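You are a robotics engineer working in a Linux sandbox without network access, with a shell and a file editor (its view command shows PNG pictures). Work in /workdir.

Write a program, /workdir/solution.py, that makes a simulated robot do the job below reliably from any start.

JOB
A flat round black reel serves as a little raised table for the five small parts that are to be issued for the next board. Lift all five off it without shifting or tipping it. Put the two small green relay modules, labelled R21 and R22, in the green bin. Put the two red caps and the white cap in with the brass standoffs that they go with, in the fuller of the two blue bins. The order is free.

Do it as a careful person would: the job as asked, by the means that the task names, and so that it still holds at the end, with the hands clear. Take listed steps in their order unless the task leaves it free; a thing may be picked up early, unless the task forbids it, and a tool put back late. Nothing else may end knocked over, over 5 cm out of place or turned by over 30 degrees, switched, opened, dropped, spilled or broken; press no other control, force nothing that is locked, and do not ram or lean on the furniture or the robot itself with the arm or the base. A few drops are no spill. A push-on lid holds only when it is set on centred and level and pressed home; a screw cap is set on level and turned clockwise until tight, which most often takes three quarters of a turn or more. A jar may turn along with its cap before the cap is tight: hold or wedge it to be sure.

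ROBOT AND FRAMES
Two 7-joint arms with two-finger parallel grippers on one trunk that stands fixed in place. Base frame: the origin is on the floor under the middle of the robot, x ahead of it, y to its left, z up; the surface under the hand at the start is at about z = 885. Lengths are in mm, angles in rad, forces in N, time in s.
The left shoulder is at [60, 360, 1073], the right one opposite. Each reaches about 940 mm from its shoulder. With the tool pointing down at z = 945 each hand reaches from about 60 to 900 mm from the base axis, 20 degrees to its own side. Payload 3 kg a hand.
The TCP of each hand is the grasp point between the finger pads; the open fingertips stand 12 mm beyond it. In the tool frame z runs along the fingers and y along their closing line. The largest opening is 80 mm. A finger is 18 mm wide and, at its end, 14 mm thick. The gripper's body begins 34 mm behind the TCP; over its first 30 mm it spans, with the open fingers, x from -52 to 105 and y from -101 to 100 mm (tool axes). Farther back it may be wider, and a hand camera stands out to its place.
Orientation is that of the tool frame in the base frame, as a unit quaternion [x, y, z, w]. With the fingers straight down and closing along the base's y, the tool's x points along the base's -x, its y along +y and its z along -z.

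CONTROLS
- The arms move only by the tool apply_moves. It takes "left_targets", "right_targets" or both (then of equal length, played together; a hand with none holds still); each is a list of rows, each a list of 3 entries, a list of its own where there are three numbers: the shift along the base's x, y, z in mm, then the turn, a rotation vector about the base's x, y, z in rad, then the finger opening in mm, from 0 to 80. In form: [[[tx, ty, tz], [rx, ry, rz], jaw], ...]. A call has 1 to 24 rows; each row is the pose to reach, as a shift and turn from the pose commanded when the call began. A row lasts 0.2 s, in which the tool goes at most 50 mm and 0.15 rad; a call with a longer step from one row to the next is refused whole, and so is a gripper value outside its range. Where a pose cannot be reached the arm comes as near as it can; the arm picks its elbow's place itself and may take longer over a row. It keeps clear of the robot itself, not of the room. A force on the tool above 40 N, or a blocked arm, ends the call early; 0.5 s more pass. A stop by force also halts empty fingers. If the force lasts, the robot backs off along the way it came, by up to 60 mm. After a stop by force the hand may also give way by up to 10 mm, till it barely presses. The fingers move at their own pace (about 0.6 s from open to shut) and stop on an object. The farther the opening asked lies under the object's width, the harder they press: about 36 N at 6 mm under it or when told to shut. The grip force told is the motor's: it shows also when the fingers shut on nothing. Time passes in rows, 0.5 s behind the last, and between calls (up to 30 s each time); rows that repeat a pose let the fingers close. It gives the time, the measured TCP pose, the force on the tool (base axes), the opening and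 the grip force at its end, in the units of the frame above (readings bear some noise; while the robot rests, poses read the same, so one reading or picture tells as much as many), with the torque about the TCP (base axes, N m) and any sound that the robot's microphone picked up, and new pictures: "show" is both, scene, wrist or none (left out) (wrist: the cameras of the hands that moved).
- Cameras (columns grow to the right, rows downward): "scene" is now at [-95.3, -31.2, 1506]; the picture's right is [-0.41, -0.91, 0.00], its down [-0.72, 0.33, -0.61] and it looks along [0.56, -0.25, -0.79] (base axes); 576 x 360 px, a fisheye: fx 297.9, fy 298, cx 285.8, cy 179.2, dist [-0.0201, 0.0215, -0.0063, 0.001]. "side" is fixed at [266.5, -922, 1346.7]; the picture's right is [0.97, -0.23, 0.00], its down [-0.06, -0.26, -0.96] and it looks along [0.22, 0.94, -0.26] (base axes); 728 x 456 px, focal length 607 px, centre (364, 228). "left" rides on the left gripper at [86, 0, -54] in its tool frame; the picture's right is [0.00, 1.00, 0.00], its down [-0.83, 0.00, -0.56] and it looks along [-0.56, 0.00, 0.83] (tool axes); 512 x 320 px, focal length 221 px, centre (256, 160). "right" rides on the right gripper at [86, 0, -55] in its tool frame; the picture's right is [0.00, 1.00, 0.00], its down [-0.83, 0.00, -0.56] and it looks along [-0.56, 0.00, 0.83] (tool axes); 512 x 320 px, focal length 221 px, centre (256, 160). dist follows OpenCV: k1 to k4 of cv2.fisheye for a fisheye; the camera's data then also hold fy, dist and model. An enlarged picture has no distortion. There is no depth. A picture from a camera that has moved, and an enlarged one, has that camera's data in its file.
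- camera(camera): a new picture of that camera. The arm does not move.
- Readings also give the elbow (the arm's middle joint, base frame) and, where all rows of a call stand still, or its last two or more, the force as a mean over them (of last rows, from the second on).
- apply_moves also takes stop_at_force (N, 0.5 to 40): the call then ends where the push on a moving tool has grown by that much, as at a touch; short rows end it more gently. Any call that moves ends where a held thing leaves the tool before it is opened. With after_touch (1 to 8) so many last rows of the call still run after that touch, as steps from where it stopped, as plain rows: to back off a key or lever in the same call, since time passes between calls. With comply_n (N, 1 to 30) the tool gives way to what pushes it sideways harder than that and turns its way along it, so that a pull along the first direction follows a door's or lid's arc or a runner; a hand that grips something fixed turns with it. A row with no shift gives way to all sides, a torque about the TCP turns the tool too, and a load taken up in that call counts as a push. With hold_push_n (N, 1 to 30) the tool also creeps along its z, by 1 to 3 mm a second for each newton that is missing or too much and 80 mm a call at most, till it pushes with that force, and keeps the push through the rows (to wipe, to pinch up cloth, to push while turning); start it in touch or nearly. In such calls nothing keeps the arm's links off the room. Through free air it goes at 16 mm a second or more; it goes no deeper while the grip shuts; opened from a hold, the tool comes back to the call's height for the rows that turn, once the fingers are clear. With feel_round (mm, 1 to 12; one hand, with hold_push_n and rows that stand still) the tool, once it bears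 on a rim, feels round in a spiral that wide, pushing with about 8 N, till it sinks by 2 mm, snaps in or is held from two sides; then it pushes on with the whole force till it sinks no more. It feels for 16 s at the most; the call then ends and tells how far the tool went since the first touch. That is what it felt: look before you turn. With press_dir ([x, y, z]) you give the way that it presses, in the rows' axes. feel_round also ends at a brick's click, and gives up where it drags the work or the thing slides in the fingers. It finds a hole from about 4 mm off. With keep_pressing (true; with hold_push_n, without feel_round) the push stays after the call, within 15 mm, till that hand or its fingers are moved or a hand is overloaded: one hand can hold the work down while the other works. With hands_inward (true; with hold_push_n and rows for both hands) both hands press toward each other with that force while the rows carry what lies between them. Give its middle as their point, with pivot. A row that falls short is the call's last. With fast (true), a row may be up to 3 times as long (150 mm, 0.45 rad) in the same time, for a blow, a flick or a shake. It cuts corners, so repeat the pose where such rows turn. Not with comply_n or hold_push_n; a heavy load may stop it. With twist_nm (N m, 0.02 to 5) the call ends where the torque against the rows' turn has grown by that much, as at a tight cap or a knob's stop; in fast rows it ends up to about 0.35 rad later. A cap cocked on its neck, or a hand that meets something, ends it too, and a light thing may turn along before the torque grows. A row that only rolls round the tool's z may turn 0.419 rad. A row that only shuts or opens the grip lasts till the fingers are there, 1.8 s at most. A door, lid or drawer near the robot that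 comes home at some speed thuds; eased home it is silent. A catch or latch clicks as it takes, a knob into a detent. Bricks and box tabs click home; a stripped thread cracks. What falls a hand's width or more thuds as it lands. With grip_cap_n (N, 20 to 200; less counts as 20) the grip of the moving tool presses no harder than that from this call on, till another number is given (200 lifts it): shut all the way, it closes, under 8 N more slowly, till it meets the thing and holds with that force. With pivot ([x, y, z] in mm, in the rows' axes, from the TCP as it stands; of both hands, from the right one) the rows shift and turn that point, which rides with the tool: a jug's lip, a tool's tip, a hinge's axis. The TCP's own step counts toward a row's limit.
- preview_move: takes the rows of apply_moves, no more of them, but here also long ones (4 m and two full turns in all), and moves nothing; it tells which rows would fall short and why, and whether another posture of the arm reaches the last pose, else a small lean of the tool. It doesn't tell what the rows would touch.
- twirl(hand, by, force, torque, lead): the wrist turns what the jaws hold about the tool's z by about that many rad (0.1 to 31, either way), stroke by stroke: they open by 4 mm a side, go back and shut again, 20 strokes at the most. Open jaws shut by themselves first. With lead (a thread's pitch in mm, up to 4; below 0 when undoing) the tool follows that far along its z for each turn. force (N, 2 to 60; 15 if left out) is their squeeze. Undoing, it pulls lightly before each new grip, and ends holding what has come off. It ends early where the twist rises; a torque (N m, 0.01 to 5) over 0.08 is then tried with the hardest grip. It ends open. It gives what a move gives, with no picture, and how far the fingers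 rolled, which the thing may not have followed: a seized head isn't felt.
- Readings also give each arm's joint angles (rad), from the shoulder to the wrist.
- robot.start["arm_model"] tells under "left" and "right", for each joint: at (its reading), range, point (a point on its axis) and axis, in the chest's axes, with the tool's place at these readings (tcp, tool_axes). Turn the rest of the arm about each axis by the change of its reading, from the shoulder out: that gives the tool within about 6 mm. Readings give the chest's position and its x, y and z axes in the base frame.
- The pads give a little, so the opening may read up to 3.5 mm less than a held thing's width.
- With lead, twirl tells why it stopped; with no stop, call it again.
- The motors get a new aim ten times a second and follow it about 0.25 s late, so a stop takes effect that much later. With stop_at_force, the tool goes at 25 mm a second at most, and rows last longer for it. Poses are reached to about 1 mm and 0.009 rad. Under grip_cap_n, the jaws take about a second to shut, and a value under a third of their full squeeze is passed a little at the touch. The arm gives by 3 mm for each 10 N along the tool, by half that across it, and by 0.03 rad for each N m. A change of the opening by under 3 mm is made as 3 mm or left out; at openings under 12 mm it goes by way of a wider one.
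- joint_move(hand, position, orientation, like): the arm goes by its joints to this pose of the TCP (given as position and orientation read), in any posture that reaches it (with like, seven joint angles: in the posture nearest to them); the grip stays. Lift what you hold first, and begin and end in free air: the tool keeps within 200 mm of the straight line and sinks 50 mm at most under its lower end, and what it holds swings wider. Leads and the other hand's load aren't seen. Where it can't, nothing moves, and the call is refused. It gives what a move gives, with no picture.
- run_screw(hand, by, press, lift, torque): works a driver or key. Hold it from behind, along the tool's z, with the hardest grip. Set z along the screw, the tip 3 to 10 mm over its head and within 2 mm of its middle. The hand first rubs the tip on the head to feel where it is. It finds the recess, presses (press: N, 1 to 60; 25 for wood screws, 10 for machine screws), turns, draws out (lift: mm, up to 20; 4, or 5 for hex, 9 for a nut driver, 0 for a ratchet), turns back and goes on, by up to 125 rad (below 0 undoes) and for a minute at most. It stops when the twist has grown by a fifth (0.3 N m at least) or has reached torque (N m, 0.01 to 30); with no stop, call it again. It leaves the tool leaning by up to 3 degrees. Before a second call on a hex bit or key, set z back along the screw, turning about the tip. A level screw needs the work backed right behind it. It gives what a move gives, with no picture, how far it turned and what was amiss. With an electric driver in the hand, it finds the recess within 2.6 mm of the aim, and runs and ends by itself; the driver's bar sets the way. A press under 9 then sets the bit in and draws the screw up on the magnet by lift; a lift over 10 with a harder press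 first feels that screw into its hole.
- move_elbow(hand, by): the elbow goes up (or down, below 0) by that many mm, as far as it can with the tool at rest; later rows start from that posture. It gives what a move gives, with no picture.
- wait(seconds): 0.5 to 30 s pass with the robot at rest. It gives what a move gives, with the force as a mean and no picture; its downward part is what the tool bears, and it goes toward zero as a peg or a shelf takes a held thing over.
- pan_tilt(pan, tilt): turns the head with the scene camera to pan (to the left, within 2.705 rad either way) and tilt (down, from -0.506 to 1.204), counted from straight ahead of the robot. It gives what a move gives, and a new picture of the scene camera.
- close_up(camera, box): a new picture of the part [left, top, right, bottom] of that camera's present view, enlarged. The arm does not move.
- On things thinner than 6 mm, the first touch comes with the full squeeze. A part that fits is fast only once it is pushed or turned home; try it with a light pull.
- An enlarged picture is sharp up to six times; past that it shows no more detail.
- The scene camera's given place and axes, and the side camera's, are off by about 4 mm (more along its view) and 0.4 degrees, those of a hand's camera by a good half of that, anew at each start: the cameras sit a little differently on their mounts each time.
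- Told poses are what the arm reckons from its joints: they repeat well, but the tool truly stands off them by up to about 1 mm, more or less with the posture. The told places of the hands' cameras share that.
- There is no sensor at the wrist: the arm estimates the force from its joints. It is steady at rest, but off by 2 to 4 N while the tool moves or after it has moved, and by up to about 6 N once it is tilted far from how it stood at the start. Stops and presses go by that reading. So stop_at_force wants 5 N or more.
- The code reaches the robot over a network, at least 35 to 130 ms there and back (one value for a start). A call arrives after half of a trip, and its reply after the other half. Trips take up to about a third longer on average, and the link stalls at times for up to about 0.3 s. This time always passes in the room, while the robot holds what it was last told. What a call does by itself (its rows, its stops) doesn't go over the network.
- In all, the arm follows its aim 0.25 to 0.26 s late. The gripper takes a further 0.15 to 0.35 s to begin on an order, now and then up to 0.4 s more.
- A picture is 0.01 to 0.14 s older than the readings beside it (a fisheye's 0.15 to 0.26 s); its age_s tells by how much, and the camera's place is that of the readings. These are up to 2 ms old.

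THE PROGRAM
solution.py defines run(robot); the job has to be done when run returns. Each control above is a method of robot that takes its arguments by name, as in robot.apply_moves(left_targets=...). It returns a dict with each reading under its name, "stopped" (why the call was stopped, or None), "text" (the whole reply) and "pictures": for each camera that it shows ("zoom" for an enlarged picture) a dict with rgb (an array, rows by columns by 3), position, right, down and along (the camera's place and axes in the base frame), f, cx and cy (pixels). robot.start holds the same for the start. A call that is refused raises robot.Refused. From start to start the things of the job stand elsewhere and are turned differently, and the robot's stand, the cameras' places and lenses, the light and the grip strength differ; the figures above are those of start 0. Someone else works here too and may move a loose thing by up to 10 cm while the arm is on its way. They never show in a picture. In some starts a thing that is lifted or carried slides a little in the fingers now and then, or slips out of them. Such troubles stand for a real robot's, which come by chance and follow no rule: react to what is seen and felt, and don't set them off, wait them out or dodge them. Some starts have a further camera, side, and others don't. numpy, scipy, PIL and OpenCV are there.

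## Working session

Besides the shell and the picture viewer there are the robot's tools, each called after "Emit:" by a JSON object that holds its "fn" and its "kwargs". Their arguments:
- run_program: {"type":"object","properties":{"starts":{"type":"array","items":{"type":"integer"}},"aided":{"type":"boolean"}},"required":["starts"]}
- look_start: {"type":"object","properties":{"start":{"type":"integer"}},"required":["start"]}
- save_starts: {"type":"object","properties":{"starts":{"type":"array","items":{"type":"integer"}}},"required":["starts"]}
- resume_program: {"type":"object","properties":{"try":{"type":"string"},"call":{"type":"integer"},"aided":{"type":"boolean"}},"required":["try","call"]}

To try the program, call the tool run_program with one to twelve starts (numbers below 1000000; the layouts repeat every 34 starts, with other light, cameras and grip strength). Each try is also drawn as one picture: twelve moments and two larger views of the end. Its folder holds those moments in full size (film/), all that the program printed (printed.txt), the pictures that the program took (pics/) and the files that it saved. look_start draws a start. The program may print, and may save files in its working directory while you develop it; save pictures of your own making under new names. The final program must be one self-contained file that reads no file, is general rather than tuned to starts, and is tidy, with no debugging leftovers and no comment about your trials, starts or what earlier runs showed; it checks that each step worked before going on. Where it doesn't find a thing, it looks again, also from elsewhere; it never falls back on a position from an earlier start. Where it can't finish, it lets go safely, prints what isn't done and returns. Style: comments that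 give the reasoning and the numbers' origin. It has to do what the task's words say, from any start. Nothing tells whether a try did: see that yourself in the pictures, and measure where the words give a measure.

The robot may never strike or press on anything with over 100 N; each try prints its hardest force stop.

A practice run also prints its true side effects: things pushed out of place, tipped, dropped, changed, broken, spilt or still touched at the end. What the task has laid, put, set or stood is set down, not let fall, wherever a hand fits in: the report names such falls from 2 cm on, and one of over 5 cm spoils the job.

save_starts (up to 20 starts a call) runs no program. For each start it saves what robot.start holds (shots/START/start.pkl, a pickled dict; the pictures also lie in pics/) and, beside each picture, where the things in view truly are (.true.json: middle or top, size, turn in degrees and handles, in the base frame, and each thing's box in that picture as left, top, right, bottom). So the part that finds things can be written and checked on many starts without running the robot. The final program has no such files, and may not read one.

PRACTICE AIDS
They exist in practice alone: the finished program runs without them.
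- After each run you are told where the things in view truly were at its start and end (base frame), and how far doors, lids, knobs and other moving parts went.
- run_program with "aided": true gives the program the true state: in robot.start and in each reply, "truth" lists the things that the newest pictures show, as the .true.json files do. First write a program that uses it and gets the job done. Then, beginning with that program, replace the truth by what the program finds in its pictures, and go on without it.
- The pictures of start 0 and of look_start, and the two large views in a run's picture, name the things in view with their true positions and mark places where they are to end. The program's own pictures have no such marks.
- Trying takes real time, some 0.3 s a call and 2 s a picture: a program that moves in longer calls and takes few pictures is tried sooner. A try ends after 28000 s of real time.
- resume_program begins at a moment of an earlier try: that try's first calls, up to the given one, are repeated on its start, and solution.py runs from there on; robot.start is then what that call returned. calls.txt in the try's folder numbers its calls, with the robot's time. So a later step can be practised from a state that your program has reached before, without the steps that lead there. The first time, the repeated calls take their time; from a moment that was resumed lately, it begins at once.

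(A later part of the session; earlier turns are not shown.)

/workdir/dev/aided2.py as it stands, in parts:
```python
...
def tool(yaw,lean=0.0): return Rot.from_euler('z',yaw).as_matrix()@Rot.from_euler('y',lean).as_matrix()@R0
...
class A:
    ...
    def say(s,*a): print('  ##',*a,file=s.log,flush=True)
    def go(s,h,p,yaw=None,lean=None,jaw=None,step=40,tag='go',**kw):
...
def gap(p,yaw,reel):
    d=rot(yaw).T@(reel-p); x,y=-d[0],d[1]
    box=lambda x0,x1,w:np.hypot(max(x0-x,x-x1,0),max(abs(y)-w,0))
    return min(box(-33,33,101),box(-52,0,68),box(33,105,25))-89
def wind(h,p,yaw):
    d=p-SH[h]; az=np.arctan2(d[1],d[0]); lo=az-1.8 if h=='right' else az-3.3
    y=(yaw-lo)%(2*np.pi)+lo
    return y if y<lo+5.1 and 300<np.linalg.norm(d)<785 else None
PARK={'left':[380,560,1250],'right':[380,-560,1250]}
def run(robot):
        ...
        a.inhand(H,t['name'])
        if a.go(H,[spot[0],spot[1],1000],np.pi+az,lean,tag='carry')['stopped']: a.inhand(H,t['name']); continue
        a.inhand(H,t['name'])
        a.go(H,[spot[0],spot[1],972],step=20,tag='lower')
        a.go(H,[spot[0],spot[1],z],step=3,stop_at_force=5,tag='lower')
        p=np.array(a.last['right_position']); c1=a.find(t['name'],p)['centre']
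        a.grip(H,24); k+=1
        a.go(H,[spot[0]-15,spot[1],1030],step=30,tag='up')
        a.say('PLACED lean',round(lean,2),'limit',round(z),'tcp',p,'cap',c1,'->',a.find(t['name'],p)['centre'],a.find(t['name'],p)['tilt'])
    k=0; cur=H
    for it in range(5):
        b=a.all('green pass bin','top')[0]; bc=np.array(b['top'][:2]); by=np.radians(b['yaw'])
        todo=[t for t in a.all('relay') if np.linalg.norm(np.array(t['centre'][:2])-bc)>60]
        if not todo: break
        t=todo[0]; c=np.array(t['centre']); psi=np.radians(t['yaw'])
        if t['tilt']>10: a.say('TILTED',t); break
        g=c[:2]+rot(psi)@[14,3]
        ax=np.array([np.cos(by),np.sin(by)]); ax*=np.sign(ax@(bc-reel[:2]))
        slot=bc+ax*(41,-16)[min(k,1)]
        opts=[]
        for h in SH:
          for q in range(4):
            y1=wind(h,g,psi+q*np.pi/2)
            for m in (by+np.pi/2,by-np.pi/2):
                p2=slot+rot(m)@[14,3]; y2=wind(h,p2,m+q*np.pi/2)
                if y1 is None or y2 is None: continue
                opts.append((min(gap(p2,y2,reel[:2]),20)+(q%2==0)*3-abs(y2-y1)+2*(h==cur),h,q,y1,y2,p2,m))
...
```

```bash
cd /workdir; for s in 22 0 14 1 2 3; do echo "== $s"; grep '##' runs/008_start$s/log.txt | grep -v 'END\|force on the tool changed' | uniq | cut -c5-190 | grep -v 'INHAND.*dust cap \[.* [456]\.\] .* 1[67]\.'; done
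```

```text
== 22
 PLACED lean 0.38 limit 940 tcp [ 886.3 -107.6  949.6] cap [888.0, -107.0, 945.0] -> [884.0, -115.0, 935.0] 43
 PLACED lean 0.44 limit 943 tcp [887.2 -79.  951.1] cap [890.0, -78.0, 946.0] -> [887.0, -79.0, 944.0] 22
 PLACED lean 0.5 limit 946 tcp [887.2 -48.9 953.9] cap [890.0, -48.0, 949.0] -> [904.0, -32.0, 932.0] 77
 plan right 2 1.57 0.42 98
 INHAND relay module [-14.   4.   7.] 180 4 14.3
 INHAND relay module [-13.   4.   9.] 180 8 14.3
 INHAND relay module [-14.   4.   9.] 180 8 14.3
 plan right 2 1.57 0.42 54
 INHAND relay module [-14.   4.   5.] 179 0 14.3
 STOP carry stopped in row 10 (right hand): the held thing left the tool; the commanded pose is now the measured one
 INHAND relay module [  6. -81. 122.] 175 24 0.0
 TILTED {'name': 'relay module', 'centre': [494.0, 100.0, 909.0], 'size': [80.0, 52.0, 24.0], 'yaw': -161.0, 'tilt': 24, 'foot_top_z': [886.0, 933.0]}
== 0
 PLACED lean 0.04 limit 933 tcp [ 836.9 -158.4  947.8] cap [837.0, -159.0, 942.0] -> [834.0, -163.0, 935.0] 46
 MOVED white dust cap [-70.   0.  16.] [-43. -13.  16.] -90.0 -91.0 dz 60 clock 34.7
 PLACED lean 0.08 limit 933 tcp [ 837.2 -129.3  951.6] cap [837.0, -130.0, 946.0] -> [837.0, -134.0, 941.0] 42
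 PLACED lean 0.12 limit 933 tcp [837.2 -98.7 952. ] cap [838.0, -100.0, 945.0] -> [836.0, -97.0, 946.0] 12
 plan left 3 -3.14 -1.66 59
 INHAND relay module [ -3. -14.   6.] 90 0 18.2
 INHAND relay module [ -4. -14.   6.] 90 1 18.2
 INHAND relay module [ -3. -14.   6.] 90 0 18.2
 plan left 3 -3.14 -1.69 1
 INHAND relay module [ -3. -15.   5.] 90 1 18.4
 INHAND relay module [ -3. -14.   5.] 90 0 18.4
== 14
 PLACED lean 0.12 limit 933 tcp [ 836.8 -108.1  946.1] cap [838.0, -107.0, 941.0] -> [833.0, -113.0, 934.0] 41
 PLACED lean 0.16 limit 933 tcp [838.3 -79.6 951.9] cap [840.0, -78.0, 946.0] -> [837.0, -83.0, 941.0] 39
 PLACED lean 0.22 limit 934 tcp [837.1 -48.6 950.8] cap [839.0, -47.0, 945.0] -> [850.0, -39.0, 938.0] 74
 plan left 0 -1.57 -1.61 -17
 INHAND relay module [14. -5.  4.] 0 0 14.4
 INHAND relay module [14. -4.  5.] 0 0 14.4
 INHAND relay module [13. -3.  5.] 359 0 14.4
 plan left 0 -0.96 -1.59 -16
 MOVED relay module [122.  31. -61.] [128.  34. -61.] -55.0 -60.0 dz 0 clock 111.7
 plan left 0 -1.05 -1.59 -16
 SHORT 7.9 [0.527, 0.346, 0.19, 2.059, -0.075, 0.738, -0.286]
 SHORT 9.0 [0.522, 0.173, 0.204, 1.981, -0.054, 0.993, -0.291]
 INHAND relay module [16. -3. 12.] 1 17 14.1
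 INHAND relay module [16. -3. 12.] 0 17 14.1
 INHAND relay module [16. -3. 12.] 1 17 14.1
== 1
 PLACED lean 0.0 limit 933 tcp [ 837.6 -209.2  947.1] cap [837.0, -209.0, 941.0] -> [832.0, -214.0, 933.0] 40
 INHAND white dust cap [-1. -0.  7.] 71 1 16.7
 PLACED lean 0.02 limit 933 tcp [ 837.3 -178.5  953.4] cap [837.0, -179.0, 946.0] -> [837.0, -183.0, 941.0] 42
 PLACED lean 0.06 limit 933 tcp [ 837.2 -149.   951. ] cap [838.0, -149.0, 944.0] -> [840.0, -149.0, 944.0] 7
 plan right 2 1.57 2.81 66
 INHAND relay module [-14.   4.   5.] 181 1 14.3
 INHAND relay module [-15.   4.   7.] 180 4 14.3
 INHAND relay module [-15.   5.   8.] 180 5 14.3
 plan right 2 1.57 2.83 17
 INHAND relay module [-14.   4.   5.] 180 0 14.3
 INHAND relay module [-13.   4.   5.] 180 0 14.3
 INHAND relay module [-14.   4.   5.] 180 0 14.3
== 2
 INHAND red dust cap [-1. -0.  7.] 90 0 16.9
 INHAND red dust cap [ 0. -0.  7.] 90 2 16.9
 PLACED lean 0.04 limit 933 tcp [ 837.1 -159.   946.2] cap [837.0, -159.0, 940.0] -> [833.0, -164.0, 934.0] 32
 PLACED lean 0.08 limit 933 tcp [ 837.6 -128.3  951.9] cap [838.0, -128.0, 946.0] -> [836.0, -133.0, 941.0] 36
 PLACED lean 0.12 limit 933 tcp [837.1 -99.3 950.5] cap [838.0, -99.0, 945.0] -> [853.0, -91.0, 938.0] 78
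 plan right 2 1.57 2.83 169
 INHAND relay module [-14.   4.   5.] 179 1 14.3
 INHAND relay module [-13.   4.   5.] 180 0 14.3
 INHAND relay module [-13.   3.   4.] 180 0 14.3
 plan right 2 1.57 2.83 120
 INHAND relay module [-15.   4.   5.] 180 1 14.3
 INHAND relay module [-15.   3.   5.] 180 0 14.3
 INHAND relay module [-14.   3.   5.] 180 1 14.3
== 3
 PLACED lean 0.0 limit 933 tcp [ 787.3 -108.2  943.3] cap [787.0, -108.0, 937.0] -> [781.0, -113.0, 933.0] 45
 PLACED lean 0.0 limit 933 tcp [787.  -79.1 951.5] cap [787.0, -79.0, 946.0] -> [781.0, -94.0, 936.0] 30
 PLACED lean 0.0 limit 933 tcp [787.1 -48.5 950. ] cap [787.0, -48.0, 945.0] -> [790.0, -50.0, 944.0] 10
 plan right 2 1.57 1.08 59
 INHAND relay module [-14.   4.   5.] 180 0 13.9
 INHAND relay module [-14.   4.   5.] 180 1 13.9
 INHAND relay module [-14.   4.   5.] 180 0 13.9
 plan right 2 1.57 1.08 28
 INHAND relay module [-14.   4.   3.] 179 1 14.3
 INHAND relay module [-14.   4.   3.] 180 1 14.3
 INHAND relay module [-14.   4.   4.] 179 0 14.3
```

```bash
cd /workdir; grep -n -B8 -A3 -m1 "'component', (3[0-69]\|'component', (4\|'component', (37[1-9]" runs/008_start14/log.txt | cut -c1-330; echo; tail -12 runs/008_start22/log.txt | cut -c1-420
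```

```text
73-  96.0 l lift p=[407.6, -16.9, 1029.4] w=14.4 g=25.1 F=[0.0, 0.5, -1.3]  [('relay mod', (403.0, -3.0, 1025.0), -90.0, 0)] {}
74-  ## INHAND relay module [14. -5.  4.] 0 0 14.4
75-  97.2 l carry p=[425.1, 73.2, 1029.7] w=14.4 g=25.3 F=[0.1, 0.5, -1.0]  [('relay mod', (422.0, 87.0, 1025.0), -92.0, 0)] {}
76-  ## INHAND relay module [14. -4.  5.] 0 0 14.4
77-  98.1 l lower p=[425.7, 71.7, 990.5] w=14.4 g=24.6 F=[1.4, 0.3, -0.3]  [('relay mod', (422.0, 85.0, 986.0), -92.0, 0)] {}
78-  99.1 l lower p=[425.6, 72.3, 960.0] w=14.4 g=25.2 F=[0.8, -0.2, 0.5]  [('relay mod', (422.0, 86.0, 955.0), -92.0, 0)] {}
79-  99.8 l lower p=[425.8, 72.5, 944.9] w=14.4 g=24.9 F=[1.0, 1.0, -0.3]  [('relay mod', (423.0, 86.0, 940.0), -93.0, 0)] {}
80-  ## INHAND relay module [13. -3.  5.] 359 0 14.4
81: 102.0 l lower p=[425.4, 72.7, 905.9] w=14.4 g=25.3 F=[0.2, 0.7, 0.8]  [('component', (372.0, -48.0, 968.0), -88.0, 16), ('relay mod', (420.0, -77.0, 987.0), -88.0, 16), ('relay mod', (422.0, 86.0, 901.0), -92.0, 0)] {}
82- 103.3 l grip p=[425.5, 72.7, 906.2] w=28.2 g=0.1 F=[0.2, 0.4, 0.7]  [('green pas', (381.0, 89.0, 907.0), 179.0, 0), ('green pas', (382.0, 89.0, 888.0), 179.0, None), ('relay mod', (422.0, 86.0, 900.0), -92.0, 0), ('relay mod', (492.0, -19.0, 897.0), -55.0, 0)] {}
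83- 105.0 l up p=[425.2, 72.5, 1059.9] w=28.2 g=0.0 F=[0.3, 0.4, -1.3]  [('component', (371.0, -49.0, 958.0), -89.0, 0)] {}
84-  ## plan left 0 -0.96 -1.59 -16

  95.6 r down p=[458.2, -110.5, 1026.5] w=28.2 g=0.1 F=[-0.4, -1.0, 1.7]  [] {}
  96.4 r down p=[458.3, -111.5, 1011.8] w=28.2 g=0.0 F=[-0.1, 0.6, 0.7]  [] {}
  97.1 r down p=[457.4, -110.6, 996.2] w=28.2 g=0.0 F=[0.8, 0.0, 1.0]  [] {}
  97.9 r down p=[458.6, -110.9, 982.4] w=28.2 g=0.1 F=[-0.3, 0.3, 0.4]  [] {}
  99.3 r grip p=[458.7, -110.8, 982.4] w=14.3 g=22.3 F=[-0.4, 0.3, 0.3]  [('relay mod', (454.0, -97.0, 977.0), -90.0, 0)] {}
 100.4 r lift p=[457.6, -111.0, 1029.5] w=14.3 g=21.9 F=[0.6, 0.2, -0.2]  [('relay mod', (454.0, -97.0, 1024.0), -91.0, 0)] {}
  ## INHAND relay module [-14.   4.   5.] 179 0 14.3
 102.9 r carry p=[462.7, 175.5, 1031.2] w=0.0 g=15.5 F=[0.5, 0.3, 0.6] stopped in row 10 (right hand): the held thing left the tool; the commanded pose is now the measured one [('green pas', (467.0, 213.0, 907.0), 114.0, 0), ('relay mod', (494.0, 100.0, 909.0), -161.0, 24)] {}
  ## STOP carry stopped in row 10 (right hand): the held thing left the tool; the commanded pose is now the measured one
  ## INHAND relay module [  6. -81. 122.] 175 24 0.0
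  ## TILTED {'name': 'relay module', 'centre': [494.0, 100.0, 909.0], 'size': [80.0, 52.0, 24.0], 'yaw': -161.0, 'tilt': 24, 'foot_top_z': [886.0, 933.0]}
  ## END [('relay mod', [451.0, 250.0, 900.0], -156.0, 0), ('relay mod', [494.0, 100.0, 909.0], -161.0, 24), ('red dust ', [884.0, -115.0, 935.0], -132.0, 42), ('white dus', [887.0, -85.0, 941.0], -73.0, 35), ('red dust ', [904.0, -32.0, 932.0], -30.0, 77), ('component', [420.0, -50.0, 958.0], -90.0, 0), ('green pas', [467.0, 213.0, 907.0], 114.0, 0)]
```

```bash
cd /workdir; python3 - <<'E'
src=open('dev/aided2.py').read().split('def run(robot):')[0]
open('dev/alib.py','w').write(src)
E
cat dev/alib.py - > solution.py <<'E'
def run(robot):
    a=A(robot); H='right'
    def show(h,tag):
        R=Rot.from_quat(a.last[h+'_orientation']).as_matrix()
        a.say(tag,a.last[h+'_position'],'roterr',round(Rot.from_matrix(R@tool(a.yaw[h],a.lean[h]).T).magnitude(),3),a.last[h+'_joint angles'],a.last[h+'_elbow'])
    a.go('left',PARK['left']); a.go(H,[408,-17,1070],np.pi/2); show(H,'pick')
    rows=[[[17*t,119*t,0],[0,0,3.11*t],80] for t in (0.25,0.5,0.75,1)]
    a.say(robot.preview_move(right_targets=rows)['text'])
    a.go(H,[425,102,1070],4.68); show(H,'place')
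    a.go(H,[425,102,1040]); show(H,'place')
    a.go(H,[425,102,1040],4.85); show(H,'place+')
    a.go(H,[425,102,1040],5.05); show(H,'place++')
    a.go(H,[425,102,1040],4.68)
    a.go(H,[400,-100,1100],1.0); show(H,'back')
    def probe(x,yaw,z0=905):
        a.go(H,[x,-250,960],yaw,0)
        a.go(H,[x,-250,z0-45],step=20)
        r=a.go(H,[x,-250,815],step=3,stop_at_force=5)
        a.say('PROBE',x,round(yaw,2),r['right_position'],r['stopped'] and r['stopped'][30:80])
        a.go(H,[x,-250,960])
    a.go(H,[250,-100,1100],0,jaw=20)
    a.go(H,[160,-100,1000],0,jaw=20)
    def probe(x,yaw):
        a.go(H,[x,-20,905],yaw,0)
        a.go(H,[x,-20,865],step=20)
        r=a.go(H,[x,-20,820],step=3,stop_at_force=5)
        a.say('PROBE',x,round(yaw,2),r['right_position'],r['stopped'] and r['stopped'][30:80])
        a.go(H,[x,-20,905])
    for x in (166,169,172,180,188,194,200): probe(x,0)
    for yaw in (0.3,-0.3):
        for x in (154,158,162,166,170,174): probe(x,yaw)
    for yaw in (0.7,):
        for x in (130,135,140,145): probe(x,yaw)
    a.go(H,[200,-20,1000],0); a.go(H,[250,-200,1100],0); a.go(H,PARK[H],0)
    L='left'
    a.go(L,[408,-17,1070],-4.71); show(L,'lpick')
    a.go(L,[408,-111,1070],-4.71); show(L,'lpick2')
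    a.go(L,[408,-17,1070],1.57); show(L,'lpick+')
E
```

```text
(no output)
```

Emit:
{"fn": "run_program", "kwargs": {"starts": [14], "aided": true}}

```text
start 14: the program ran to its end; ended at 206 s after 114 calls; force stops 12, the hardest at 40 N; side effects: none; picture: runs/009_start14/film.png
truly, at the start (base frame, mm): relay module middle [405.0, -3.0, 977.0], turned -90.0 degrees; green pass bin top [382.0, 88.0, 888.0], turned 178.0 degrees; relay module middle [405.0, -97.0, 977.0], turned -90.0 degrees; red dust cap middle [325.0, 10.0, 974.0], turned -90.0 degrees; main standoff bin top [861.0, -64.0, 916.0], turned -90.0 degrees; white dust cap middle [300.0, -50.0, 974.0], turned -90.0 degrees; red dust cap middle [325.0, -110.0, 974.0], turned -90.0 degrees; component reel middle [370.0, -50.0, 958.0], turned -90.0 degrees; amber standoff driver middle [573.0, -220.0, 913.0], turned 180.0 degrees; front left spare board standoff middle [634.0, -453.0, 917.0], turned to 0.0 degrees (shut 0.0, open 1440.0); left edge near spare board standoff middle [726.0, -392.0, 914.0], turned to 1440.0 degrees (shut 0.0, open 1440.0); second row left spare board standoff middle [684.0, -448.0, 914.0], turned to 1440.0 degrees (shut 0.0, open 1440.0); left edge far spare board standoff middle [767.0, -392.0, 914.0], turned to 1440.0 degrees (shut 0.0, open 1440.0); third row left spare board standoff middle [734.0, -450.0, 914.0], turned to 1440.0 degrees (shut 0.0, open 1440.0); driver spindle middle [555.0, -106.0, 916.0], slid to -0.0 (shut 0.0, open 8.0); second row middle spare board standoff middle [661.0, -536.0, 914.0], turned to 1440.0 degrees (shut 0.0, open 1440.0)
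truly, at the end (base frame, mm): relay module middle [405.0, -3.0, 977.0], turned -90.0 degrees; green pass bin top [382.0, 88.0, 888.0], turned 178.0 degrees; relay module middle [405.0, -97.0, 977.0], turned -90.0 degrees; red dust cap middle [325.0, 10.0, 974.0], turned -90.0 degrees; main standoff bin top [861.0, -64.0, 916.0], turned -90.0 degrees; white dust cap middle [300.0, -50.0, 974.0], turned -90.0 degrees; red dust cap middle [325.0, -110.0, 974.0], turned -90.0 degrees; component reel middle [370.0, -50.0, 958.0], turned -90.0 degrees; flux cleaner pot middle [370.0, -50.0, 918.0], turned -90.0 degrees; green pass bin middle [381.0, 88.0, 907.0], turned 178.0 degrees; hexagon socket middle [555.0, -81.0, 916.0], turned to 0.0 degrees (shut 0.0, open 360.0); driver spindle middle [555.0, -106.0, 916.0], slid to -0.0 (shut 0.0, open 8.0); steel screw middle [613.0, 5.0, 891.0], turned -41.0 degrees; steel screw middle [614.0, 41.0, 891.0], turned -53.0 degrees; steel screw middle [634.0, 5.0, 891.0], turned -17.0 degrees; steel screw middle [635.0, 41.0, 891.0], turned -29.0 degrees
truly, parts that move: front left spare board standoff turns from 0 (shut) to 1440 (open) degrees: 0 at the start, 0 to 0 on the way, 0 at the end; left edge near spare board standoff turns from 0 (shut) to 1440 (open) degrees: 1440 at the start, 1440 to 1440 on the way, 1440 at the end; second row left spare board standoff turns from 0 (shut) to 1440 (open) degrees: 1440 at the start, 1440 to 1440 on the way, 1440 at the end; left edge far spare board standoff turns from 0 (shut) to 1440 (open) degrees: 1440 at the start, 1440 to 1440 on the way, 1440 at the end; third row left spare board standoff turns from 0 (shut) to 1440 (open) degrees: 1440 at the start, 1440 to 1440 on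 the way, 1440 at the end; driver spindle slides from 0 (shut) to 8 (open) mm: -0 at the start, -0 to -0 on the way, -0 at the end; second row middle spare board standoff turns from 0 (shut) to 1440 (open) degrees: 1440 at the start, 1440 to 1440 on the way, 1440 at the end; hexagon socket turns from 0 (shut) to 360 (open) degrees: 0 at the start, 0 to 0 on the way, 0 at the end
```

```bash
cd /workdir; D=$(ls -d runs/*_start14 | tail -1); grep '##' $D/log.txt | grep -v STOP | cut -c5-220
```

```text
 pick [407.6, -16.0, 1070.1] roterr 0.004 [0.468, -0.178, 0.3, 2.265, 0.065, 1.049, -0.841] [67.9, -329.0, 1398.0]
 every row is in reach
 place [424.8, 101.7, 1070.4] roterr 0.006 [-0.075, 0.225, 1.042, 1.915, -0.22, 1.117, -3.63] [176.1, -297.0, 1372.1]
 place [424.7, 102.7, 1040.2] roterr 0.006 [-0.047, 0.276, 1.016, 1.948, -0.262, 1.063, -3.594] [191.0, -295.9, 1364.8]
 place+ [424.4, 101.7, 1040.1] roterr 0.006 [-0.25, 0.422, 1.274, 1.944, -0.454, 1.107, -3.644] [225.9, -321.1, 1351.0]
 place++ [425.5, 102.2, 1039.7] roterr 0.007 [-0.344, 0.733, 1.496, 1.913, -0.777, 1.265, -3.639] [291.0, -355.0, 1304.0]
 back [400.5, -100.7, 1100.0] roterr 0.004 [-1.695, 0.52, 2.435, 2.388, -0.356, 1.185, -0.052] [101.1, -469.1, 1378.2]
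 PROBE 166 0 [165.2, -19.6, 819.7] None
 PROBE 169 0 [169.5, -19.5, 840.0] : the force on the tool passed its limit at 40 N (
 PROBE 172 0 [172.1, -20.0, 839.8] : the force on the tool passed its limit at 40 N (
 PROBE 180 0 [180.8, -20.0, 840.1] : the force on the tool passed its limit at 40 N (
 PROBE 188 0 [187.9, -19.6, 839.9] : the force on the tool passed its limit at 40 N (
 PROBE 194 0 [194.0, -19.3, 840.0] : the force on the tool passed its limit at 40 N (
 PROBE 200 0 [199.9, -19.5, 840.2] : the force on the tool passed its limit at 40 N (
 PROBE 154 0.3 [154.0, -20.3, 820.2] None
 PROBE 158 0.3 [157.8, -20.4, 819.9] None
 PROBE 162 0.3 [162.6, -19.8, 819.5] None
 PROBE 166 0.3 [165.8, -19.7, 820.4] None
 PROBE 170 0.3 [169.9, -20.1, 839.9] : the force on the tool passed its limit at 40 N (
 PROBE 174 0.3 [173.5, -19.2, 839.9] : the force on the tool passed its limit at 40 N (
 PROBE 154 -0.3 [153.3, -20.4, 819.4] None
 PROBE 158 -0.3 [158.1, -19.8, 819.7] None
 PROBE 162 -0.3 [161.7, -19.6, 820.1] None
 PROBE 166 -0.3 [166.5, -19.7, 840.5] : the force on the tool passed its limit at 40 N (
 PROBE 170 -0.3 [169.8, -19.8, 840.2] : the force on the tool passed its limit at 40 N (
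 PROBE 174 -0.3 [173.5, -20.1, 839.8] : the force on the tool passed its limit at 40 N (
 PROBE 130 0.7 [130.1, -20.0, 819.7] None
 PROBE 135 0.7 [134.9, -20.0, 819.3] None
 PROBE 140 0.7 [140.2, -19.9, 819.7] None
 PROBE 145 0.7 [144.1, -20.7, 837.8] : the force on the tool passed its limit at 40 N (
 lpick [408.3, -17.2, 1069.1] roterr 0.011 [2.105, -0.3, -1.206, 2.182, -0.321, 1.087, -3.636] [159.9, 376.9, 1384.0]
 lpick2 [407.1, -110.8, 1069.9] roterr 0.004 [2.857, -0.421, -1.778, 1.908, -0.443, 1.183, -3.47] [220.9, 322.9, 1355.0]
 lpick+ [408.3, -16.5, 1070.0] roterr 0.003 [-0.559, -0.401, 1.278, 2.171, 0.429, 1.131, 2.07] [16.1, 239.2, 1373.0]
```

```bash
cd /workdir; python3 - <<'E'
s=open('dev/aided2.py').read()
s=s.replace("return min(box(-33,33,101),box(-52,0,68),box(33,105,25))-89","return min(box(-32,32,101),np.hypot(x,y)-52,box(33,105,25))-89")
s=s.replace("lo=az-1.8 if h=='right' else az-3.3","lo=az-2.0 if h=='right' else az-3.75").replace("y<lo+5.1 and 300<np.linalg.norm(d)<785","y<lo+5.75 and 300<np.linalg.norm(d)<800")
s=s.replace("slot=bc+ax*(41,-16)[min(k,1)]","ax*=(-1 if bc[1]>350 else 1); slot=bc+ax*(41,-16)[min(k,1)]")
s=s.replace("a.say('PLACED lean'","a.log.write('x'); a.say('PLACED lean'")
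open('dev/aided2.py','w').write(s)
E
cp dev/aided2.py solution.py
```

```text
(no output)
```

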